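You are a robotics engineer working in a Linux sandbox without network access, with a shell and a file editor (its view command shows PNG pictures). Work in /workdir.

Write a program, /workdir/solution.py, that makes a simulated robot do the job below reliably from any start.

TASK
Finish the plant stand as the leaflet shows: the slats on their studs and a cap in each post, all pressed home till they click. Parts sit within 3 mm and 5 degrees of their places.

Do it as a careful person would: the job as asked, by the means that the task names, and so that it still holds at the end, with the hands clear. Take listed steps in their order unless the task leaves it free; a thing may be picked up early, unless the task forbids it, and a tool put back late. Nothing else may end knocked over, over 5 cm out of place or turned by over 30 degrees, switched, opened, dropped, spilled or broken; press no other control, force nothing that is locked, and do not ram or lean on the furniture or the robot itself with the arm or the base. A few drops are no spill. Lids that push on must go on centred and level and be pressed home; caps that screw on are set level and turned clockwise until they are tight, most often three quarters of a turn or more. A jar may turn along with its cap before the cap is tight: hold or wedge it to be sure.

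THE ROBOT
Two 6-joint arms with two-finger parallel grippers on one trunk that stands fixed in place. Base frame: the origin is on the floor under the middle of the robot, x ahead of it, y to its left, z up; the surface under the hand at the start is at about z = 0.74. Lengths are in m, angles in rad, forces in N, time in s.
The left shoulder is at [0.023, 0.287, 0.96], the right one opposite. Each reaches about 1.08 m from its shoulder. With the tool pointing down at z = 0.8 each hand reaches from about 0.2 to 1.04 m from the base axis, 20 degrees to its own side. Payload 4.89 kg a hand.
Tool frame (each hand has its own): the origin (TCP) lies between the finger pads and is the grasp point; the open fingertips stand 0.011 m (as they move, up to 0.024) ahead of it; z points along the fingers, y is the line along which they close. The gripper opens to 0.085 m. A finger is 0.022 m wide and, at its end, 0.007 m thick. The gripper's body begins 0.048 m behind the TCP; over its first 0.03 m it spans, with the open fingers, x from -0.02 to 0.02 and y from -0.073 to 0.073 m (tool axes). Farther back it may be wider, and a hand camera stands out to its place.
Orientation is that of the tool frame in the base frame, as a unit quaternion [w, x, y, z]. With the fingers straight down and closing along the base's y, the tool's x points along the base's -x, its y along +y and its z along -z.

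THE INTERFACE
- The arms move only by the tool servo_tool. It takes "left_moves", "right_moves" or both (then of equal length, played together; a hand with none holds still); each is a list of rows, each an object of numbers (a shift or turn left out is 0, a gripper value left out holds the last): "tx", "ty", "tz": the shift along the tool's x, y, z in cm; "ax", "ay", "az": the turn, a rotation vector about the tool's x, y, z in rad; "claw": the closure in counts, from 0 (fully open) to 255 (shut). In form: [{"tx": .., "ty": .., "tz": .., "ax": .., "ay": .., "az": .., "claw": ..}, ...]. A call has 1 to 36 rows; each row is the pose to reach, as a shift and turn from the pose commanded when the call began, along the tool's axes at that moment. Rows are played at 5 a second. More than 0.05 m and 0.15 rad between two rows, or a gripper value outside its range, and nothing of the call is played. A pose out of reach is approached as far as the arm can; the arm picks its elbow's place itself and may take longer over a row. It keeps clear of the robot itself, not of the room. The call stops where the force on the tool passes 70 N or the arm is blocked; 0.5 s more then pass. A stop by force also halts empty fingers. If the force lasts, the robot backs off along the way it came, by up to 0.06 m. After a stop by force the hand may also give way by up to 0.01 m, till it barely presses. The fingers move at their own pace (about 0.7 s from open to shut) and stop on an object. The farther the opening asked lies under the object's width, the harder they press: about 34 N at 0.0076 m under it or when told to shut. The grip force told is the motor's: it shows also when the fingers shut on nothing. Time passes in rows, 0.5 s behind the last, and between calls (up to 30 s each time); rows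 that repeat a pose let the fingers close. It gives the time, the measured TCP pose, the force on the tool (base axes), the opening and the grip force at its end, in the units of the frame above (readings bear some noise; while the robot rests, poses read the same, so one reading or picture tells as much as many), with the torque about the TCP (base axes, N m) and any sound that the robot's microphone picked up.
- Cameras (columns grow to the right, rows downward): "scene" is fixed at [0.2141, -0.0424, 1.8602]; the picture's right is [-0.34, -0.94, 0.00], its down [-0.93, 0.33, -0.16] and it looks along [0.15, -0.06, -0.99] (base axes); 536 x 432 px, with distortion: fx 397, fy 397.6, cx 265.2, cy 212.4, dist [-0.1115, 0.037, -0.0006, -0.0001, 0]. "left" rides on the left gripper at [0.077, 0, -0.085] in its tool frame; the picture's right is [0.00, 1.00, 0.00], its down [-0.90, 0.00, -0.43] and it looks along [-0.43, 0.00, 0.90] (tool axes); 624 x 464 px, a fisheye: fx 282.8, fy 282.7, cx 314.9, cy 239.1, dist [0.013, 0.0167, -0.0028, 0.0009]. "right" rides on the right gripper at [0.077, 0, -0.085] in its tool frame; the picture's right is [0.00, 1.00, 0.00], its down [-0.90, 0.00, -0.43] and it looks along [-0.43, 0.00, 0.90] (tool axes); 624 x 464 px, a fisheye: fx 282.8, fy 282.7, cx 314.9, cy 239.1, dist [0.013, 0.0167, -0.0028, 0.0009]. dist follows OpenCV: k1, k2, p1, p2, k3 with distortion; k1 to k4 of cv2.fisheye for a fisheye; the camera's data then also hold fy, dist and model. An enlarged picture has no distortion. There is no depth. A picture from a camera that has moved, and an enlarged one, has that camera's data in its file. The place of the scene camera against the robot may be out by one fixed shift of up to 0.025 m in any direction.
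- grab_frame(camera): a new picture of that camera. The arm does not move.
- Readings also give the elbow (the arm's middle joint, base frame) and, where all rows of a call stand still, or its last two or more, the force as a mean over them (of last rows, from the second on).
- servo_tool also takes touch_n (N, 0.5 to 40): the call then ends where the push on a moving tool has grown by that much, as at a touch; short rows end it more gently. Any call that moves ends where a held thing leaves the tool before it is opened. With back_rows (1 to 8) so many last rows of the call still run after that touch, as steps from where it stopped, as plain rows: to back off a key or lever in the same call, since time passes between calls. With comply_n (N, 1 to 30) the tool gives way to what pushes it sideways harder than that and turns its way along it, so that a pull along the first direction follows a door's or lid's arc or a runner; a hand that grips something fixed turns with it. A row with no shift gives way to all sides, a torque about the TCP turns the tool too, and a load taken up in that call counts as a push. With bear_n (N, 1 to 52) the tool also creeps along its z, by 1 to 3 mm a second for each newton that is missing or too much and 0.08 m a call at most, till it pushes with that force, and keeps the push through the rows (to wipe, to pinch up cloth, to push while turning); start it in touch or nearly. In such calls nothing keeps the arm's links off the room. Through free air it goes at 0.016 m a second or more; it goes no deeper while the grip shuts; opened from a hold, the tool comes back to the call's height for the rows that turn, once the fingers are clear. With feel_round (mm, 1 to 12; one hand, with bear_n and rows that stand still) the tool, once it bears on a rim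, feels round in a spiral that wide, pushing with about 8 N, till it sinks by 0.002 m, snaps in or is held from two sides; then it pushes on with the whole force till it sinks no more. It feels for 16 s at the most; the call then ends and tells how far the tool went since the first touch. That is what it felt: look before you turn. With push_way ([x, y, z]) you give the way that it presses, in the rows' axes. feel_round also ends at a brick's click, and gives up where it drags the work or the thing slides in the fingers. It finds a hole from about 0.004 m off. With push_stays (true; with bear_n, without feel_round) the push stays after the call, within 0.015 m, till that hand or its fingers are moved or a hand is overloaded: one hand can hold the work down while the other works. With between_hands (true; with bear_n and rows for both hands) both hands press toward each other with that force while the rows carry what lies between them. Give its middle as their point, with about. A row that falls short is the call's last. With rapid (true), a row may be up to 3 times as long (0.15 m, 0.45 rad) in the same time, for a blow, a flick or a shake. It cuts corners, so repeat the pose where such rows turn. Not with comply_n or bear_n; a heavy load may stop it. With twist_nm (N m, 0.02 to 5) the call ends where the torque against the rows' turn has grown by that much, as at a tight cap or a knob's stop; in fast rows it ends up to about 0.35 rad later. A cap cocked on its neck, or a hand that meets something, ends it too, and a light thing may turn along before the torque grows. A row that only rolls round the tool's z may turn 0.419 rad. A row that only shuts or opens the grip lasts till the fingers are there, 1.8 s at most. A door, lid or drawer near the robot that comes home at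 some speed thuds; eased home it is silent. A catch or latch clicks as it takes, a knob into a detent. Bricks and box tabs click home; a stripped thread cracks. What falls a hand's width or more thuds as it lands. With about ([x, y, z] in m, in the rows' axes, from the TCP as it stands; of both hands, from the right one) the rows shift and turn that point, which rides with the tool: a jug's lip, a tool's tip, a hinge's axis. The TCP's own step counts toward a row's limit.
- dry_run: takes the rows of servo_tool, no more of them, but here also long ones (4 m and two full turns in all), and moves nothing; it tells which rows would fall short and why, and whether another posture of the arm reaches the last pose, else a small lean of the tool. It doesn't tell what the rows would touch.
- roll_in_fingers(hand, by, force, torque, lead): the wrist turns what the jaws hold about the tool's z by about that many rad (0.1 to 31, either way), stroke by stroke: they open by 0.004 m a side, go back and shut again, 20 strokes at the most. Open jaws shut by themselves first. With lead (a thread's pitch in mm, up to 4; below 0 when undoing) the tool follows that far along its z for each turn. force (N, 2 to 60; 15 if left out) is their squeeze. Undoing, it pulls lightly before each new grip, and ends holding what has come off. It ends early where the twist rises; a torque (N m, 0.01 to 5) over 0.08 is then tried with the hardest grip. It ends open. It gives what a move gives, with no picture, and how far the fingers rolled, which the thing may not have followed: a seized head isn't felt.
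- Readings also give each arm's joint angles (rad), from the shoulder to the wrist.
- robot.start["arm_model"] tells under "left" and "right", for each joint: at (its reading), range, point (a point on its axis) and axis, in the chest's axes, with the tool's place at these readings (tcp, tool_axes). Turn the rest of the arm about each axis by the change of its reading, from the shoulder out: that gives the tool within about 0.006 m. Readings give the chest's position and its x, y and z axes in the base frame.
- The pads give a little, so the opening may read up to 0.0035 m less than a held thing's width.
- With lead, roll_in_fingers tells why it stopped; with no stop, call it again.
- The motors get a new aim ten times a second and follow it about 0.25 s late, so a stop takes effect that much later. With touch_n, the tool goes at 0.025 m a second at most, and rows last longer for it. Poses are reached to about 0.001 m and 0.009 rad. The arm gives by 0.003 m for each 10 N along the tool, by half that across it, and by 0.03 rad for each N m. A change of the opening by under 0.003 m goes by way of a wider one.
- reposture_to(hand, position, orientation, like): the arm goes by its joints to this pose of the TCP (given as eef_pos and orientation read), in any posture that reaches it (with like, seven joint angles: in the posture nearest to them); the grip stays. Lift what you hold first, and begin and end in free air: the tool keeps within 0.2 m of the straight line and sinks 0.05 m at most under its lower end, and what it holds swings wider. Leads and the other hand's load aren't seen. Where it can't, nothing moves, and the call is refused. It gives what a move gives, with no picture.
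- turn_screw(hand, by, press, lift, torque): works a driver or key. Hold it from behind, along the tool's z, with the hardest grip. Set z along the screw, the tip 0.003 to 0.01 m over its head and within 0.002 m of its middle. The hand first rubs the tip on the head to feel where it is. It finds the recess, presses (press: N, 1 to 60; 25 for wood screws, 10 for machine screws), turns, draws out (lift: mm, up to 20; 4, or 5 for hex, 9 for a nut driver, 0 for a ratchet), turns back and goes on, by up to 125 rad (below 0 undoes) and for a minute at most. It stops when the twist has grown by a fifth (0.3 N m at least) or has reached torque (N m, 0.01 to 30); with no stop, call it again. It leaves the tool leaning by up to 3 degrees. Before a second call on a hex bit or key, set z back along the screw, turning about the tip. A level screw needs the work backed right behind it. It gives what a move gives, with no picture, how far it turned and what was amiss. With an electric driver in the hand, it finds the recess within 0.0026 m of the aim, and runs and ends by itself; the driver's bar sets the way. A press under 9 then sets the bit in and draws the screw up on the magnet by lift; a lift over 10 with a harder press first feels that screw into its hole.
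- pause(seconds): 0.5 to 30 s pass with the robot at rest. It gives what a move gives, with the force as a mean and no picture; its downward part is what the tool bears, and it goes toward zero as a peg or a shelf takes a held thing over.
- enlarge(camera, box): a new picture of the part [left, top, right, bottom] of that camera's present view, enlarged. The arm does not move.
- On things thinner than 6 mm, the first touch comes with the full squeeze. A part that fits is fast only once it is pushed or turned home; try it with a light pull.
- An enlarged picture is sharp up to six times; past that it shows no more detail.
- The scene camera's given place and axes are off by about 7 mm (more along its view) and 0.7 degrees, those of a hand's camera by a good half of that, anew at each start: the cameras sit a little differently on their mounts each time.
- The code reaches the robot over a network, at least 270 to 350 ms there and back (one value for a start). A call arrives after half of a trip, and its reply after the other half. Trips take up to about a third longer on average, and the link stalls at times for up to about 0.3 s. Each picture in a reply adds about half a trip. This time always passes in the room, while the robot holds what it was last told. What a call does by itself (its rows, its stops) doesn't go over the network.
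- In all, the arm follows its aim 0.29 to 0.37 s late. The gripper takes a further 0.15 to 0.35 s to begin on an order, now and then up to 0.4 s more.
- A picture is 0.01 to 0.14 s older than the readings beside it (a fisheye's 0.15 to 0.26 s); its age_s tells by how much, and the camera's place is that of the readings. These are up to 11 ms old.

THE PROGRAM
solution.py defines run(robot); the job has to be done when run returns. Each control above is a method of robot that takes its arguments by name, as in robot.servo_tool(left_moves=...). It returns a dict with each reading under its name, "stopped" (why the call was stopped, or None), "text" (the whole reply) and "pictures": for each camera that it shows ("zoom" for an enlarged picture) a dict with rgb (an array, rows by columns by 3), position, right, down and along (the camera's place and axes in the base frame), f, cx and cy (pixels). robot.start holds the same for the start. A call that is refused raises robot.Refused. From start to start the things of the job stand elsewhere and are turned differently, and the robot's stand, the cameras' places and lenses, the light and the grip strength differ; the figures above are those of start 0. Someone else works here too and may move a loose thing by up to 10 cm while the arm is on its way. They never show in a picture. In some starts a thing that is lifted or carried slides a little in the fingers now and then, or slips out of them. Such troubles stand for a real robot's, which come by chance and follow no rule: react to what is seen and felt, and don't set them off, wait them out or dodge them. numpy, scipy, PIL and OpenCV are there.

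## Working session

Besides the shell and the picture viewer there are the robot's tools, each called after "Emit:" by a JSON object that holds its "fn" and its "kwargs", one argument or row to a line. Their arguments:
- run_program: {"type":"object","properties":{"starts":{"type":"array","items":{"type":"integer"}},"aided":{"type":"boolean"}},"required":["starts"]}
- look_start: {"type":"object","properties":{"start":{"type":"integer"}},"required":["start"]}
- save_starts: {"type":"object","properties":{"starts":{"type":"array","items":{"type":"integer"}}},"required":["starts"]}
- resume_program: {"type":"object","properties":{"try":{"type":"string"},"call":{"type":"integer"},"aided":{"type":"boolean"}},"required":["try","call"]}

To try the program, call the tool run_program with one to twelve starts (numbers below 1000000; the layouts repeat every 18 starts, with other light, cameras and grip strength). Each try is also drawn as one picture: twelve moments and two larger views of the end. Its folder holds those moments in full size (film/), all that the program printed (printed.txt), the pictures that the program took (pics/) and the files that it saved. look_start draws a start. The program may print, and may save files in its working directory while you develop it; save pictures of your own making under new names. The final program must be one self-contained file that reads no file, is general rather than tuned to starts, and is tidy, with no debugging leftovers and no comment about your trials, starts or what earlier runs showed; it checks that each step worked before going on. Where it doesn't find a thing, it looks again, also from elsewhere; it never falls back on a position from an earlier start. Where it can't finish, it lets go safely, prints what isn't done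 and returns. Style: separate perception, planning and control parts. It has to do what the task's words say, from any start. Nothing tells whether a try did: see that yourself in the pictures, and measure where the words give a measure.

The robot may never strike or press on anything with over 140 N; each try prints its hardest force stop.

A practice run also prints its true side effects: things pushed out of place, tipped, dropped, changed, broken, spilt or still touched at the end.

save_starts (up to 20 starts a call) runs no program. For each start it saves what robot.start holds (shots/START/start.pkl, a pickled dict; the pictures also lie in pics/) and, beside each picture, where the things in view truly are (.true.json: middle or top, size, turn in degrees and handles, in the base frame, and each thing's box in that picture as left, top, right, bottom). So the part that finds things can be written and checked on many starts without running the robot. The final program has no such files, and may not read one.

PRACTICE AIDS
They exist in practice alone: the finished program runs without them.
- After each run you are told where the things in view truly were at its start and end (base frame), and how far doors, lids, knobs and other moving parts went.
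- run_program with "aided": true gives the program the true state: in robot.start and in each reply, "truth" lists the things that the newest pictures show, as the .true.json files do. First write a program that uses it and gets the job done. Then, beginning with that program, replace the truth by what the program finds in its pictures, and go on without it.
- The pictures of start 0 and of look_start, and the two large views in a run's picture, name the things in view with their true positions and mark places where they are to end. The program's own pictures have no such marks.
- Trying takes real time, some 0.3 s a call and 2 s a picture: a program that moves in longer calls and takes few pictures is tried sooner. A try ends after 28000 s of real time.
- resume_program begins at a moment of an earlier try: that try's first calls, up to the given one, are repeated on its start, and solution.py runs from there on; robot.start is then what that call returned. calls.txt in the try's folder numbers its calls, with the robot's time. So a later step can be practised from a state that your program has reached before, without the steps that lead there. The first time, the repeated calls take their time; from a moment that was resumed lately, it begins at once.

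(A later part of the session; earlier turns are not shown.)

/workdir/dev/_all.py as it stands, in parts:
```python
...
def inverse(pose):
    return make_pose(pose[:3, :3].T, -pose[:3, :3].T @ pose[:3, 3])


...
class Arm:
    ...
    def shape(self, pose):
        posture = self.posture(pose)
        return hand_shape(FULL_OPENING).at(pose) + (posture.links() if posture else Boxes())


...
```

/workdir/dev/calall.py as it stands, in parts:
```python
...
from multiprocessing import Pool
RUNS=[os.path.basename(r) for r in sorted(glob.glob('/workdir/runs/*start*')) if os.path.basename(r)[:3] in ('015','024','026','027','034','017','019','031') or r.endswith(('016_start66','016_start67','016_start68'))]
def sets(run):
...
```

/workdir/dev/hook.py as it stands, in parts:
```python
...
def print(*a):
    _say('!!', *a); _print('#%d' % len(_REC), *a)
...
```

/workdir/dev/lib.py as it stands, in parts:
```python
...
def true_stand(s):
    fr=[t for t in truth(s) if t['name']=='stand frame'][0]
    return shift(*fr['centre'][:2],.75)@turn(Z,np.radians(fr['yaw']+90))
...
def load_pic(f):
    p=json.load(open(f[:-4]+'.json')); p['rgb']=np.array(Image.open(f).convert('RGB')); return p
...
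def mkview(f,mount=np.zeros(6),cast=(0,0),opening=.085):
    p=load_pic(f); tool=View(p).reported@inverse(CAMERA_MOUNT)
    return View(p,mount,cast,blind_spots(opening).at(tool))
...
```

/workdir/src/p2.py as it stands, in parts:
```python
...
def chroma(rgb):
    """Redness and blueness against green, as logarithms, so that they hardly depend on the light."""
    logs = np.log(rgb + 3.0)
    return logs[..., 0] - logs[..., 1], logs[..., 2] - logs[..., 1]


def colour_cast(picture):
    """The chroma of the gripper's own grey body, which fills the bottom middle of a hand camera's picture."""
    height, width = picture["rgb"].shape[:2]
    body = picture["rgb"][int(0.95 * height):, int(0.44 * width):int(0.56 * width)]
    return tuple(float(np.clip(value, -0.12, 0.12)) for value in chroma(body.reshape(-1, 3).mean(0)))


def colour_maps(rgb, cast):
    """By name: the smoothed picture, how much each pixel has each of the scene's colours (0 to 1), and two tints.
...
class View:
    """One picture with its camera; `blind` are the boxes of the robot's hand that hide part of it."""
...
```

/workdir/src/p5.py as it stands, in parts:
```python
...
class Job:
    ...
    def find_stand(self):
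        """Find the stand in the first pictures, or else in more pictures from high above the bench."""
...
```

Emit:
{"fn": "run_program", "kwargs": {
  "starts": [84,89,90]
}}

```text
start 84: the program ran to its end; ended at 959 s after 395 calls; force stops 0; side effects: none; picture: runs/035_start84/film.png
truly, at the start (base frame, m): wooden slat middle [0.49, 0.285, 0.757], turned -90.0 degrees; wooden slat middle [0.485, 0.478, 0.747], turned 85.0 degrees; wooden slat middle [0.49, 0.415, 0.757], turned -90.0 degrees; wooden slat middle [0.49, -0.205, 0.757], turned -90.0 degrees; wooden slat middle [0.49, -0.27, 0.757], turned -90.0 degrees; wooden slat middle [0.439, -0.383, 0.754], turned -82.0 degrees; square tube cap middle [0.271, 0.039, 0.751], turned -91.0 degrees; square tube cap middle [0.319, 0.183, 0.761], turned -31.0 degrees; square tube cap middle [0.34, 0.478, 0.751], turned -176.0 degrees; square tube cap middle [0.323, -0.127, 0.761], turned 10.0 degrees; square tube cap middle [0.306, -0.053, 0.761], turned -141.0 degrees; square tube cap middle [0.275, -0.36, 0.751], turned -91.0 degrees; stand frame middle [0.48, 0.04, 0.823], turned -90.0 degrees; stand leaflet middle [0.779, -0.075, 0.873], turned -96.0 degrees; stand parts board middle [0.455, 0.04, 0.745], turned -90.0 degrees
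truly, at the end (base frame, m): wooden slat middle [0.48, 0.078, 0.823], turned -90.0 degrees; wooden slat middle [0.48, 0.172, 0.823], turned 90.0 degrees; wooden slat middle [0.48, 0.125, 0.823], turned -90.0 degrees; wooden slat middle [0.48, 0.002, 0.883], turned -90.0 degrees; wooden slat middle [0.48, -0.045, 0.883], turned -90.0 degrees; wooden slat middle [0.48, -0.092, 0.883], turned -90.0 degrees; square tube cap middle [0.385, 0.04, 0.895], turned -90.0 degrees; square tube cap middle [0.385, 0.21, 0.835], turned 0.0 degrees; square tube cap middle [0.575, 0.21, 0.835], turned 180.0 degrees; square tube cap middle [0.575, -0.13, 0.895], turned -1.0 degrees; square tube cap middle [0.575, 0.04, 0.895], turned -90.0 degrees; square tube cap middle [0.385, -0.13, 0.895], turned -90.0 degrees
truly, parts that move: fittings carton right top flap turns from 90 (shut) to 0 (open) degrees: -0 at the start, -0 to -0 on the way, -0 at the end; fittings carton right wall turns from 90 (shut) to 0 (open) degrees: 2 at the start, 2 to 2 on the way, 2 at the end; fittings carton back top flap turns from 90 (shut) to 0 (open) degrees: 0 at the start, 0 to 0 on the way, 0 at the end; fittings carton right bottom flap turns from 90 (shut) to 0 (open) degrees: -0 at the start, -0 to -0 on the way, -0 at the end; fittings carton back wall turns from 90 (shut) to 0 (open) degrees: 178 at the start, 178 to 178 on the way, 178 at the end; fittings carton back bottom flap turns from 90 (shut) to 0 (open) degrees: 0 at the start, 0 to 0 on the way, 0 at the end
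All slats and caps have clicked home.

start 89: the program ran to its end; ended at 1192 s after 475 calls; force stops 0; side effects: none; picture: runs/035_start89/film.png
truly, at the start (base frame, m): wooden slat middle [0.49, 0.285, 0.757], turned -90.0 degrees; wooden slat middle [0.49, 0.35, 0.757], turned -90.0 degrees; wooden slat middle [0.49, 0.415, 0.757], turned -90.0 degrees; wooden slat middle [0.49, -0.205, 0.757], turned -90.0 degrees; wooden slat middle [0.515, -0.277, 0.757], turned 86.0 degrees; wooden slat middle [0.49, -0.335, 0.757], turned -90.0 degrees; square tube cap middle [0.317, -0.029, 0.761], turned 100.0 degrees; square tube cap middle [0.262, 0.175, 0.752], turned -99.0 degrees; square tube cap middle [0.274, 0.439, 0.752], turned 75.0 degrees; square tube cap middle [0.293, -0.272, 0.761], turned 30.0 degrees; square tube cap middle [0.541, -0.407, 0.751], turned -13.0 degrees; square tube cap middle [0.44, -0.401, 0.751], turned -121.0 degrees; stand leaflet middle [0.768, 0.061, 0.873], turned -84.0 degrees; stand frame middle [0.48, 0.04, 0.823], turned -90.0 degrees; stand parts board middle [0.455, 0.04, 0.745], turned -90.0 degrees
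truly, at the end (base frame, m): wooden slat middle [0.48, 0.078, 0.823], turned -90.0 degrees; wooden slat middle [0.48, 0.125, 0.823], turned -90.0 degrees; wooden slat middle [0.48, 0.172, 0.823], turned -90.0 degrees; wooden slat middle [0.48, 0.002, 0.883], turned -90.0 degrees; wooden slat middle [0.48, -0.045, 0.883], turned 90.0 degrees; wooden slat middle [0.48, -0.092, 0.883], turned -90.0 degrees; square tube cap middle [0.385, 0.04, 0.895], turned 90.0 degrees; square tube cap middle [0.385, 0.21, 0.835], turned -90.0 degrees; square tube cap middle [0.575, 0.21, 0.835], turned 180.0 degrees; square tube cap middle [0.385, -0.13, 0.895], turned 0.0 degrees; square tube cap middle [0.575, -0.13, 0.895], turned 0.0 degrees; square tube cap middle [0.575, 0.04, 0.895], turned -90.0 degrees
truly, parts that move: fittings carton right wall turns from 90 (shut) to 0 (open) degrees: 2 at the start, 2 to 2 on the way, 2 at the end
high slat 2: the slat has left the fingers
All slats and caps have clicked home.

start 90: the program ran to its end; ended at 1130 s after 461 calls; force stops 0; side effects: none; picture: runs/035_start90/film.png
truly, at the start (base frame, m): wooden slat middle [0.49, 0.235, 0.757], turned -90.0 degrees; wooden slat middle [0.49, 0.3, 0.757], turned -90.0 degrees; wooden slat middle [0.49, 0.365, 0.757], turned -90.0 degrees; wooden slat middle [0.49, -0.255, 0.757], turned -90.0 degrees; wooden slat middle [0.49, -0.32, 0.757], turned -90.0 degrees; wooden slat middle [0.49, -0.385, 0.757], turned -90.0 degrees; square tube cap middle [0.301, -0.04, 0.761], turned 174.0 degrees; square tube cap middle [0.308, 0.213, 0.761], turned 25.0 degrees; square tube cap middle [0.534, 0.419, 0.751], turned -169.0 degrees; square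 tube cap middle [0.318, -0.324, 0.761], turned 8.0 degrees; square tube cap middle [0.404, -0.435, 0.751], turned 116.0 degrees; square tube cap middle [0.341, -0.437, 0.751], turned 93.0 degrees; stand frame middle [0.48, -0.01, 0.823], turned -90.0 degrees; stand leaflet middle [0.773, 0.092, 0.873], turned -79.0 degrees; stand parts board middle [0.455, -0.01, 0.745], turned -90.0 degrees
truly, at the end (base frame, m): wooden slat middle [0.48, 0.028, 0.823], turned -90.0 degrees; wooden slat middle [0.48, 0.075, 0.823], turned -90.0 degrees; wooden slat middle [0.48, 0.122, 0.823], turned -90.0 degrees; wooden slat middle [0.48, -0.048, 0.883], turned -90.0 degrees; wooden slat middle [0.48, -0.095, 0.883], turned -90.0 degrees; wooden slat middle [0.48, -0.142, 0.883], turned -90.0 degrees; square tube cap middle [0.385, 0.16, 0.835], turned -90.0 degrees; square tube cap middle [0.385, -0.18, 0.895], turned -1.0 degrees; square tube cap middle [0.575, 0.16, 0.835], turned -180.0 degrees; square tube cap middle [0.575, -0.01, 0.895], turned 0.0 degrees; square tube cap middle [0.385, -0.01, 0.895], turned 180.0 degrees; square tube cap middle [0.575, -0.18, 0.895], turned 90.0 degrees; red tape gun middle [0.464, 0.564, 0.769], turned 10.0 degrees
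truly, parts that move: fittings carton back top flap turns from 90 (shut) to 0 (open) degrees: 0 at the start, 0 to 0 on the way, 0 at the end; fittings carton back bottom flap turns from 90 (shut) to 0 (open) degrees: 0 at the start, 0 to 0 on the way, 0 at the end; fittings carton right top flap turns from 90 (shut) to 0 (open) degrees: -0 at the start, -0 to -0 on the way, -0 at the end; fittings carton right bottom flap turns from 90 (shut) to 0 (open) degrees: -0 at the start, -0 to -0 on the way, -0 at the end; fittings carton right wall turns from 90 (shut) to 0 (open) degrees: 2 at the start, 2 to 2 on the way, 2 at the end
cap 2: the cap has left the fingers
the left arm was stopped in row 1 (left hand): the held thing left the tool; the commanded pose is now the measured one
cap 2: the cap was not gripped as planned or does not come free
All slats and caps have clicked home.
```

Emit:
{"fn": "save_starts", "kwargs": {
  "starts": [200,201,202,203,204,205,206,207,208,209,210,211,212,213,214,215,216,217,218,219]
}}

```text
shots/200: start.pkl, pics/000_scene.true.json, pics/000_right.true.json, pics/000_left.true.json
shots/201: start.pkl, pics/000_scene.true.json, pics/000_right.true.json, pics/000_left.true.json
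shots/202: start.pkl, pics/000_scene.true.json, pics/000_right.true.json, pics/000_left.true.json
shots/203: start.pkl, pics/000_scene.true.json, pics/000_right.true.json, pics/000_left.true.json
shots/204: start.pkl, pics/000_scene.true.json, pics/000_right.true.json, pics/000_left.true.json
shots/205: start.pkl, pics/000_scene.true.json, pics/000_right.true.json, pics/000_left.true.json
shots/206: start.pkl, pics/000_scene.true.json, pics/000_right.true.json, pics/000_left.true.json
shots/207: start.pkl, pics/000_scene.true.json, pics/000_right.true.json, pics/000_left.true.json
shots/208: start.pkl, pics/000_scene.true.json, pics/000_right.true.json, pics/000_left.true.json
shots/209: start.pkl, pics/000_scene.true.json, pics/000_right.true.json, pics/000_left.true.json
shots/210: start.pkl, pics/000_scene.true.json, pics/000_right.true.json, pics/000_left.true.json
shots/211: start.pkl, pics/000_scene.true.json, pics/000_right.true.json, pics/000_left.true.json
shots/212: start.pkl, pics/000_scene.true.json, pics/000_right.true.json, pics/000_left.true.json
shots/213: start.pkl, pics/000_scene.true.json, pics/000_right.true.json, pics/000_left.true.json
shots/214: start.pkl, pics/000_scene.true.json, pics/000_right.true.json, pics/000_left.true.json
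shots/215: start.pkl, pics/000_scene.true.json, pics/000_right.true.json, pics/000_left.true.json
shots/216: start.pkl, pics/000_scene.true.json, pics/000_right.true.json, pics/000_left.true.json
shots/217: start.pkl, pics/000_scene.true.json, pics/000_right.true.json, pics/000_left.true.json
shots/218: start.pkl, pics/000_scene.true.json, pics/000_right.true.json, pics/000_left.true.json
shots/219: start.pkl, pics/000_scene.true.json, pics/000_right.true.json, pics/000_left.true.json
```

Emit:
{"fn": "save_starts", "kwargs": {
  "starts": [220,221,222,223,224,225,226,227,228,229,230,231,232,233,234,235,236,237,238,239]
}}

```text
shots/220: start.pkl, pics/000_scene.true.json, pics/000_right.true.json, pics/000_left.true.json
shots/221: start.pkl, pics/000_scene.true.json, pics/000_right.true.json, pics/000_left.true.json
shots/222: start.pkl, pics/000_scene.true.json, pics/000_right.true.json, pics/000_left.true.json
shots/223: start.pkl, pics/000_scene.true.json, pics/000_right.true.json, pics/000_left.true.json
shots/224: start.pkl, pics/000_scene.true.json, pics/000_right.true.json, pics/000_left.true.json
shots/225: start.pkl, pics/000_scene.true.json, pics/000_right.true.json, pics/000_left.true.json
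shots/226: start.pkl, pics/000_scene.true.json, pics/000_right.true.json, pics/000_left.true.json
shots/227: start.pkl, pics/000_scene.true.json, pics/000_right.true.json, pics/000_left.true.json
shots/228: start.pkl, pics/000_scene.true.json, pics/000_right.true.json, pics/000_left.true.json
shots/229: start.pkl, pics/000_scene.true.json, pics/000_right.true.json, pics/000_left.true.json
shots/230: start.pkl, pics/000_scene.true.json, pics/000_right.true.json, pics/000_left.true.json
shots/231: start.pkl, pics/000_scene.true.json, pics/000_right.true.json, pics/000_left.true.json
shots/232: start.pkl, pics/000_scene.true.json, pics/000_right.true.json, pics/000_left.true.json
shots/233: start.pkl, pics/000_scene.true.json, pics/000_right.true.json, pics/000_left.true.json
shots/234: start.pkl, pics/000_scene.true.json, pics/000_right.true.json, pics/000_left.true.json
shots/235: start.pkl, pics/000_scene.true.json, pics/000_right.true.json, pics/000_left.true.json
shots/236: start.pkl, pics/000_scene.true.json, pics/000_right.true.json, pics/000_left.true.json
shots/237: start.pkl, pics/000_scene.true.json, pics/000_right.true.json, pics/000_left.true.json
shots/238: start.pkl, pics/000_scene.true.json, pics/000_right.true.json, pics/000_left.true.json
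shots/239: start.pkl, pics/000_scene.true.json, pics/000_right.true.json, pics/000_left.true.json
```

Emit:
{"fn": "save_starts", "kwargs": {
  "starts": [240,241,242,243,244,245,246,247,248,249,250,251,252,253,254,255,256,257,258,259]
}}

```text
shots/240: start.pkl, pics/000_scene.true.json, pics/000_right.true.json, pics/000_left.true.json
shots/241: start.pkl, pics/000_scene.true.json, pics/000_right.true.json, pics/000_left.true.json
shots/242: start.pkl, pics/000_scene.true.json, pics/000_right.true.json, pics/000_left.true.json
shots/243: start.pkl, pics/000_scene.true.json, pics/000_right.true.json, pics/000_left.true.json
shots/244: start.pkl, pics/000_scene.true.json, pics/000_right.true.json, pics/000_left.true.json
shots/245: start.pkl, pics/000_scene.true.json, pics/000_right.true.json, pics/000_left.true.json
shots/246: start.pkl, pics/000_scene.true.json, pics/000_right.true.json, pics/000_left.true.json
shots/247: start.pkl, pics/000_scene.true.json, pics/000_right.true.json, pics/000_left.true.json
shots/248: start.pkl, pics/000_scene.true.json, pics/000_right.true.json, pics/000_left.true.json
shots/249: start.pkl, pics/000_scene.true.json, pics/000_right.true.json, pics/000_left.true.json
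shots/250: start.pkl, pics/000_scene.true.json, pics/000_right.true.json, pics/000_left.true.json
shots/251: start.pkl, pics/000_scene.true.json, pics/000_right.true.json, pics/000_left.true.json
shots/252: start.pkl, pics/000_scene.true.json, pics/000_right.true.json, pics/000_left.true.json
shots/253: start.pkl, pics/000_scene.true.json, pics/000_right.true.json, pics/000_left.true.json
shots/254: start.pkl, pics/000_scene.true.json, pics/000_right.true.json, pics/000_left.true.json
shots/255: start.pkl, pics/000_scene.true.json, pics/000_right.true.json, pics/000_left.true.json
shots/256: start.pkl, pics/000_scene.true.json, pics/000_right.true.json, pics/000_left.true.json
shots/257: start.pkl, pics/000_scene.true.json, pics/000_right.true.json, pics/000_left.true.json
shots/258: start.pkl, pics/000_scene.true.json, pics/000_right.true.json, pics/000_left.true.json
shots/259: start.pkl, pics/000_scene.true.json, pics/000_right.true.json, pics/000_left.true.json
```

```bash
cd /workdir; ls shots | wc -l
```

```text
97
```

```bash
cd /workdir; cat > dev/surv.py <<'E'
from lib import *
from multiprocessing import Pool
def stats(p):
    g=p['rgb'].astype(np.float32); H,W=g.shape[:2]
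    body=g[int(.95*H):,int(.44*W):int(.56*W)]
    lum=g.mean(2)[60:300,120:500]
    gx=np.hypot(cv2.Sobel(lum,-1,1,0),cv2.Sobel(lum,-1,0,1)); l2=cv2.GaussianBlur(lum,(0,0),1.5); g2=np.hypot(cv2.Sobel(l2,-1,1,0),cv2.Sobel(l2,-1,0,1))
    k=gx>np.percentile(gx,99.3); sharp=np.median(gx[k]/g2[k])
    teal=dict(colour_maps(p['rgb'],colour_cast(p)))
    t=g[teal['teal']>.9]; b=g[teal['board']>.9]
    return [sharp,body.mean(),*chroma(body.reshape(-1,3).mean(0)),np.median(t[:,1]) if len(t)>50 else np.nan,np.median(b[:,0]) if len(b)>50 else np.nan,(body[...,1]-cv2.GaussianBlur(body[...,1],(0,0),2)).std()]
def one(a):
    name,d=a; s=int(name.split('start')[-1])
    P={c:load_pic(f'{d}/000_{c}.png') for c in('scene','left','right')}
    V=[View(P['scene'])]+[mkview(f'{d}/000_{c}.png',cast=colour_cast(P[c])) for c in('left','right')]
    st,sc=find_stand(V); T=true_stand(s); e=inverse(T)@st
    return name,[stats(P[c]) for c in('left','right')],sc,np.linalg.norm(e[:2,3])*1000,np.degrees(math.atan2(e[1,0],e[0,0]))
J=[(f'new start{s}',f'/workdir/shots/{s}/pics') for s in range(200,260)]+[(os.path.basename(r),r+'/pics') for r in sorted(glob.glob('/workdir/runs/*start*')) if os.path.basename(r)[:3] in('015','024','026','027','034','035')]
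with Pool(2) as p: R=p.map(one,J)
pickle.dump(R,open('/tmp/surv.pkl','wb'))
print('stand score',[(r[0],round(r[2],2),round(r[3]),round(r[4])) for r in sorted(R,key=lambda r:r[2])[:5]]); print('stand err',[(r[0],round(r[2],2),round(r[3]),round(r[4])) for r in sorted(R,key=lambda r:-r[3]-abs(r[4]))[:5]])
for i,n in enumerate('sharp body red blue teal board grain'.split()):
    L=sorted([(r[1][k][i],r[0].replace('start','').replace('new ','N')+'LR'[k]) for r in R for k in(0,1) if r[1][k][i]==r[1][k][i]])
    f=lambda l:' '.join('%s:%.2f'%(b,a) for a,b in l)
    print(n,f(L[:6]),' ... ',f(L[-6:]))
E
time python3 dev/surv.py
```

```text
stand score [('new start216', 0.51, 4, 1), ('new start222', 0.52, 10, 8), ('new start210', 0.52, 19, 5), ('new start235', 0.55, 4, 0), ('new start256', 0.55, 14, 5)]
stand err [('027_start83', 0.68, 20, -8), ('new start210', 0.52, 19, 5), ('new start256', 0.55, 14, 5), ('024_start69', 0.69, 18, 0), ('new start222', 0.52, 10, 8)]
sharp N243R:1.51 N209L:1.52 026_75L:1.57 N231R:1.58 024_69L:1.59 035_84L:1.61  ...  N208R:2.44 N215R:2.57 N224L:2.63 N239R:2.74 N241R:2.80 N251R:2.89
body N210L:36.63 N238L:36.76 N228R:36.98 N216L:37.36 N222R:38.79 015_61L:38.90  ...  N237R:83.95 N248R:84.78 N205R:86.24 N222L:86.55 026_77R:108.42 024_73L:130.11
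red N256L:-0.09 034_88R:-0.08 N212R:-0.05 N204R:-0.05 N212L:-0.05 N223L:-0.04  ...  N208L:0.10 N216L:0.10 027_83R:0.10 N209R:0.11 N210L:0.11 027_81R:0.12
blue N243R:-0.09 N235L:-0.08 N216L:-0.08 N258R:-0.07 N209R:-0.07 N205R:-0.07  ...  N248L:0.06 N212R:0.06 N237R:0.07 024_70R:0.07 N249R:0.07 N256L:0.08
teal 015_61L:81.00 N210L:81.00 N238L:85.00 N232L:86.00 024_70L:89.00 N220L:89.00  ...  N258L:179.00 N237R:185.00 N235R:189.00 N227L:191.00 N255R:202.00 N222L:249.00
board 024_70L:126.00 N210L:128.00 N220L:128.00 N232L:132.00 015_61L:133.00 N236L:136.00  ...  N209R:223.00 N245R:223.00 N237R:229.00 N250L:229.00 N255R:242.00 N222L:254.00
grain N207L:0.70 027_82R:0.71 N201L:0.71 N216R:0.71 N201R:0.71 N220L:0.72  ...  N228L:12.84 N211R:12.94 N217L:13.47 N223L:13.69 N205R:13.93 024_73L:16.02
real	0m33.871s
user	1m3.780s
sys	0m1.714s
```

Emit:
{"fn": "run_program", "kwargs": {
  "starts": [210,243,222,256,209]
}}

```text
start 210: the program ran to its end; ended at 974 s after 392 calls; force stops 0; side effects: none; picture: runs/039_start210/film.png
truly, at the start (base frame, m): wooden slat middle [0.49, 0.285, 0.757], turned -90.0 degrees; wooden slat middle [0.485, 0.478, 0.747], turned 85.0 degrees; wooden slat middle [0.49, 0.415, 0.757], turned -90.0 degrees; wooden slat middle [0.49, -0.205, 0.757], turned -90.0 degrees; wooden slat middle [0.49, -0.27, 0.757], turned -90.0 degrees; wooden slat middle [0.439, -0.383, 0.754], turned -82.0 degrees; square tube cap middle [0.271, 0.039, 0.751], turned -91.0 degrees; square tube cap middle [0.319, 0.183, 0.761], turned -31.0 degrees; square tube cap middle [0.34, 0.478, 0.751], turned -176.0 degrees; square tube cap middle [0.323, -0.127, 0.761], turned 10.0 degrees; square tube cap middle [0.306, -0.053, 0.761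], turned -141.0 degrees; square tube cap middle [0.275, -0.36, 0.751], turned -91.0 degrees; stand frame middle [0.48, 0.04, 0.823], turned -90.0 degrees; stand parts board middle [0.455, 0.04, 0.745], turned -90.0 degrees; stand leaflet middle [0.779, -0.075, 0.873], turned -96.0 degrees
truly, at the end (base frame, m): wooden slat middle [0.48, 0.078, 0.823], turned -90.0 degrees; wooden slat middle [0.48, 0.172, 0.823], turned 90.0 degrees; wooden slat middle [0.48, 0.125, 0.823], turned -90.0 degrees; wooden slat middle [0.48, 0.002, 0.883], turned -90.0 degrees; wooden slat middle [0.48, -0.045, 0.883], turned -89.0 degrees; wooden slat middle [0.48, -0.092, 0.883], turned -90.0 degrees; square tube cap middle [0.385, 0.21, 0.835], turned -90.0 degrees; square tube cap middle [0.575, 0.21, 0.835], turned 0.0 degrees; square tube cap middle [0.575, -0.13, 0.895], turned 90.0 degrees; square tube cap middle [0.385, 0.04, 0.895], turned 1.0 degrees; square tube cap middle [0.575, 0.04, 0.895], turned -90.0 degrees; square tube cap middle [0.385, -0.13, 0.895], turned -90.0 degrees
truly, parts that move: fittings carton right wall turns from 90 (shut) to 0 (open) degrees: 2 at the start, 2 to 2 on the way, 2 at the end; fittings carton back top flap turns from 90 (shut) to 0 (open) degrees: 0 at the start, 0 to 0 on the way, 0 at the end; fittings carton right bottom flap turns from 90 (shut) to 0 (open) degrees: -0 at the start, -0 to -0 on the way, -0 at the end; fittings carton back wall turns from 90 (shut) to 0 (open) degrees: 178 at the start, 178 to 178 on the way, 178 at the end; fittings carton back bottom flap turns from 90 (shut) to 0 (open) degrees: 0 at the start, 0 to 0 on the way, 0 at the end
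All slats and caps have clicked home.

start 243: the program ran to its end; ended at 1143 s after 444 calls; force stops 0; side effects: none; picture: runs/039_start243/film.png
truly, at the start (base frame, m): wooden slat middle [0.54, 0.135, 0.757], turned -90.0 degrees; wooden slat middle [0.54, 0.2, 0.757], turned -90.0 degrees; wooden slat middle [0.578, 0.299, 0.757], turned -74.0 degrees; wooden slat middle [0.54, -0.355, 0.757], turned -90.0 degrees; wooden slat middle [0.523, -0.424, 0.757], turned -94.0 degrees; wooden slat middle [0.54, -0.485, 0.757], turned -90.0 degrees; square tube cap middle [0.32, 0.126, 0.752], turned 88.0 degrees; square tube cap middle [0.35, 0.203, 0.761], turned -171.0 degrees; square tube cap middle [0.426, 0.33, 0.751], turned 106.0 degrees; square tube cap middle [0.502, -0.557, 0.751], turned -24.0 degrees; square tube cap middle [0.373, -0.274, 0.761], turned -174.0 degrees; square tube cap middle [0.42, -0.563, 0.751], turned -169.0 degrees; stand frame middle [0.53, -0.11, 0.823], turned -90.0 degrees; stand parts board middle [0.505, -0.11, 0.745], turned -90.0 degrees; stand leaflet middle [0.812, -0.177, 0.873], turned -95.0 degrees
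truly, at the end (base frame, m): wooden slat middle [0.53, -0.072, 0.823], turned -90.0 degrees; wooden slat middle [0.53, -0.025, 0.823], turned -90.0 degrees; wooden slat middle [0.53, 0.022, 0.823], turned -90.0 degrees; wooden slat middle [0.53, -0.148, 0.883], turned -90.0 degrees; wooden slat middle [0.53, -0.195, 0.883], turned -90.0 degrees; wooden slat middle [0.53, -0.242, 0.883], turned -90.0 degrees; square tube cap middle [0.625, -0.11, 0.895], turned 0.0 degrees; square tube cap middle [0.435, 0.06, 0.835], turned 180.0 degrees; square tube cap middle [0.625, 0.06, 0.835], turned 90.0 degrees; square tube cap middle [0.625, -0.28, 0.895], turned 0.0 degrees; square tube cap middle [0.435, -0.28, 0.895], turned -180.0 degrees; square tube cap middle [0.435, -0.11, 0.895], turned -90.0 degrees; red tape gun middle [0.514, 0.464, 0.769], turned 10.0 degrees
truly, parts that move: fittings carton back top flap turns from 90 (shut) to 0 (open) degrees: 0 at the start, 0 to 0 on the way, 0 at the end; fittings carton back wall turns from 90 (shut) to 0 (open) degrees: 178 at the start, 178 to 178 on the way, 178 at the end; fittings carton back bottom flap turns from 90 (shut) to 0 (open) degrees: 0 at the start, 0 to 0 on the way, 0 at the end; fittings carton right wall turns from 90 (shut) to 0 (open) degrees: 2 at the start, 2 to 2 on the way, 2 at the end; fittings carton right bottom flap turns from 90 (shut) to 0 (open) degrees: -0 at the start, -0 to -0 on the way, -0 at the end; fittings carton right top flap turns from 90 (shut) to 0 (open) degrees: -0 at the start, -0 to -0 on the way, -0 at the end
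All slats and caps have clicked home.

start 222: the program ran to its end; ended at 960 s after 398 calls; force stops 0; side effects: none; picture: runs/039_start222/film.png
truly, at the start (base frame, m): wooden slat middle [0.902, 0.067, 0.757], turned -135.0 degrees; wooden slat middle [0.948, 0.113, 0.757], turned -135.0 degrees; wooden slat middle [0.971, 0.285, 0.747], turned 45.0 degrees; wooden slat middle [0.555, -0.279, 0.757], turned -135.0 degrees; wooden slat middle [0.509, -0.325, 0.757], turned -135.0 degrees; wooden slat middle [0.37, -0.349, 0.754], turned 54.0 degrees; square tube cap middle [0.813, 0.31, 0.752], turned -84.0 degrees; square tube cap middle [0.984, 0.2, 0.761], turned 31.0 degrees; square tube cap middle [0.679, 0.082, 0.761], turned -109.0 degrees; square tube cap middle [0.438, -0.127, 0.761], turned 31.0 degrees; square tube cap middle [0.431, -0.195, 0.761], turned -162.0 degrees; square tube cap middle [0.595, -0.032, 0.761], turned -50.0 degrees; stand frame middle [0.721, -0.099, 0.823], turned -135.0 degrees; stand leaflet middle [0.856, -0.383, 0.873], turned -141.0 degrees; stand parts board middle [0.704, -0.081, 0.745], turned -135.0 degrees
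truly, at the end (base frame, m): wooden slat middle [0.748, -0.072, 0.823], turned -135.0 degrees; wooden slat middle [0.781, -0.039, 0.823], turned -135.0 degrees; wooden slat middle [0.814, -0.006, 0.823], turned 45.0 degrees; wooden slat middle [0.694, -0.126, 0.883], turned -135.0 degrees; wooden slat middle [0.628, -0.193, 0.883], turned -135.0 degrees; wooden slat middle [0.661, -0.159, 0.883], turned 45.0 degrees; square tube cap middle [0.774, 0.088, 0.835], turned 136.0 degrees; square tube cap middle [0.909, -0.046, 0.835], turned 45.0 degrees; square tube cap middle [0.654, -0.032, 0.895], turned -135.0 degrees; square tube cap middle [0.534, -0.152, 0.895], turned 45.0 degrees; square tube cap middle [0.668, -0.287, 0.895], turned -135.0 degrees; square tube cap middle [0.788, -0.166, 0.895], turned -45.0 degrees
truly, parts that move: fittings carton right bottom flap turns from 90 (shut) to 0 (open) degrees: -0 at the start, -0 to -0 on the way, -0 at the end; fittings carton right wall turns from 90 (shut) to 0 (open) degrees: 2 at the start, 2 to 2 on the way, 2 at the end; fittings carton back bottom flap turns from 90 (shut) to 0 (open) degrees: 0 at the start, 0 to 0 on the way, 0 at the end; fittings carton back wall turns from 90 (shut) to 0 (open) degrees: 178 at the start, 178 to 178 on the way, 178 at the end; fittings carton back top flap turns from 90 (shut) to 0 (open) degrees: 0 at the start, 0 to 0 on the way, 0 at the end
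All slats and caps have clicked home.

start 256: the program ran to its end; ended at 1203 s after 470 calls; force stops 0; side effects: none; picture: runs/039_start256/film.png
truly, at the start (base frame, m): wooden slat middle [0.49, 0.235, 0.757], turned -90.0 degrees; wooden slat middle [0.49, 0.3, 0.757], turned -90.0 degrees; wooden slat middle [0.49, 0.365, 0.757], turned -90.0 degrees; wooden slat middle [0.321, -0.129, 0.757], turned 13.0 degrees; wooden slat middle [0.49, -0.32, 0.757], turned -90.0 degrees; wooden slat middle [0.49, -0.385, 0.757], turned -90.0 degrees; square tube cap middle [0.463, 0.411, 0.751], turned -1.0 degrees; square tube cap middle [0.333, 0.422, 0.752], turned -22.0 degrees; square tube cap middle [0.268, 0.268, 0.751], turned 2.0 degrees; square tube cap middle [0.298, 0.02, 0.761], turned -179.0 degrees; square tube cap middle [0.508, -0.449, 0.752], turned 112.0 degrees; square tube cap middle [0.414, -0.44, 0.751], turned 41.0 degrees; stand leaflet middle [0.797, -0.004, 0.873], turned -99.0 degrees; stand frame middle [0.48, -0.01, 0.823], turned -90.0 degrees; red tape gun middle [0.464, 0.564, 0.769], turned 10.0 degrees; stand parts board middle [0.455, -0.01, 0.745], turned -90.0 degrees
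truly, at the end (base frame, m): wooden slat middle [0.479, 0.028, 0.823], turned -90.0 degrees; wooden slat middle [0.479, 0.075, 0.823], turned -90.0 degrees; wooden slat middle [0.479, 0.122, 0.823], turned -90.0 degrees; wooden slat middle [0.479, -0.048, 0.883], turned -90.0 degrees; wooden slat middle [0.48, -0.095, 0.883], turned -90.0 degrees; wooden slat middle [0.48, -0.142, 0.883], turned -90.0 degrees; square tube cap middle [0.574, 0.16, 0.835], turned 0.0 degrees; square tube cap middle [0.384, 0.16, 0.835], turned 180.0 degrees; square tube cap middle [0.384, -0.01, 0.895], turned -90.0 degrees; square tube cap middle [0.574, -0.01, 0.895], turned 180.0 degrees; square tube cap middle [0.575, -0.18, 0.895], turned -90.0 degrees; square tube cap middle [0.385, -0.18, 0.895], turned 90.0 degrees; red tape gun middle [0.464, 0.564, 0.769], turned 10.0 degrees
truly, parts that move: fittings carton right wall turns from 90 (shut) to 0 (open) degrees: 2 at the start, 2 to 2 on the way, 2 at the end; fittings carton back top flap turns from 90 (shut) to 0 (open) degrees: 0 at the start, 0 to 0 on the way, 0 at the end; fittings carton back wall turns from 90 (shut) to 0 (open) degrees: 178 at the start, 178 to 178 on the way, 178 at the end; fittings carton back bottom flap turns from 90 (shut) to 0 (open) degrees: 0 at the start, 0 to 0 on the way, 0 at the end
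All slats and caps have clicked home.

start 209: the program ran to its end; ended at 1097 s after 438 calls; force stops 0; side effects: none; picture: runs/039_start209/film.png
truly, at the start (base frame, m): wooden slat middle [0.902, 0.067, 0.757], turned -135.0 degrees; wooden slat middle [0.948, 0.113, 0.757], turned -135.0 degrees; wooden slat middle [0.993, 0.159, 0.757], turned -135.0 degrees; wooden slat middle [0.555, -0.279, 0.757], turned -135.0 degrees; wooden slat middle [0.509, -0.325, 0.757], turned -135.0 degrees; wooden slat middle [0.478, -0.449, 0.754], turned -135.0 degrees; square tube cap middle [0.939, 0.314, 0.751], turned 106.0 degrees; square tube cap middle [1.032, 0.204, 0.751], turned -162.0 degrees; square tube cap middle [0.701, 0.108, 0.761], turned -88.0 degrees; square tube cap middle [0.275, -0.234, 0.752], turned -37.0 degrees; square tube cap middle [0.523, -0.083, 0.761], turned -173.0 degrees; square tube cap middle [0.384, -0.127, 0.752], turned 54.0 degrees; stand frame middle [0.721, -0.099, 0.823], turned -135.0 degrees; stand parts board middle [0.704, -0.081, 0.745], turned -135.0 degrees
truly, at the end (base frame, m): wooden slat middle [0.748, -0.072, 0.823], turned -135.0 degrees; wooden slat middle [0.781, -0.039, 0.823], turned -135.0 degrees; wooden slat middle [0.815, -0.006, 0.823], turned -135.0 degrees; wooden slat middle [0.694, -0.126, 0.883], turned -135.0 degrees; wooden slat middle [0.661, -0.159, 0.883], turned -135.0 degrees; wooden slat middle [0.628, -0.192, 0.883], turned -135.0 degrees; square tube cap middle [0.774, 0.088, 0.835], turned 135.0 degrees; square tube cap middle [0.909, -0.046, 0.835], turned 135.0 degrees; square tube cap middle [0.654, -0.032, 0.895], turned -135.0 degrees; square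 tube cap middle [0.534, -0.152, 0.895], turned 135.0 degrees; square tube cap middle [0.788, -0.166, 0.895], turned -135.0 degrees; square tube cap middle [0.668, -0.286, 0.895], turned 45.0 degrees
truly, parts that move: fittings carton right bottom flap turns from 90 (shut) to 0 (open) degrees: -0 at the start, -0 to -0 on the way, -0 at the end; fittings carton right wall turns from 90 (shut) to 0 (open) degrees: 2 at the start, 2 to 2 on the way, 2 at the end; fittings carton back wall turns from 90 (shut) to 0 (open) degrees: 178 at the start, 178 to 178 on the way, 178 at the end; fittings carton back bottom flap turns from 90 (shut) to 0 (open) degrees: 0 at the start, 0 to 0 on the way, 0 at the end
All slats and caps have clicked home.
```

```bash
cd /workdir; rm -rf /tmp/src_v11; cp -r src /tmp/src_v11; cmp solution.py runs/039_start209/solution.py && echo same; cat src/p?.py | cmp - solution.py && echo built
```

```text
same
built
```

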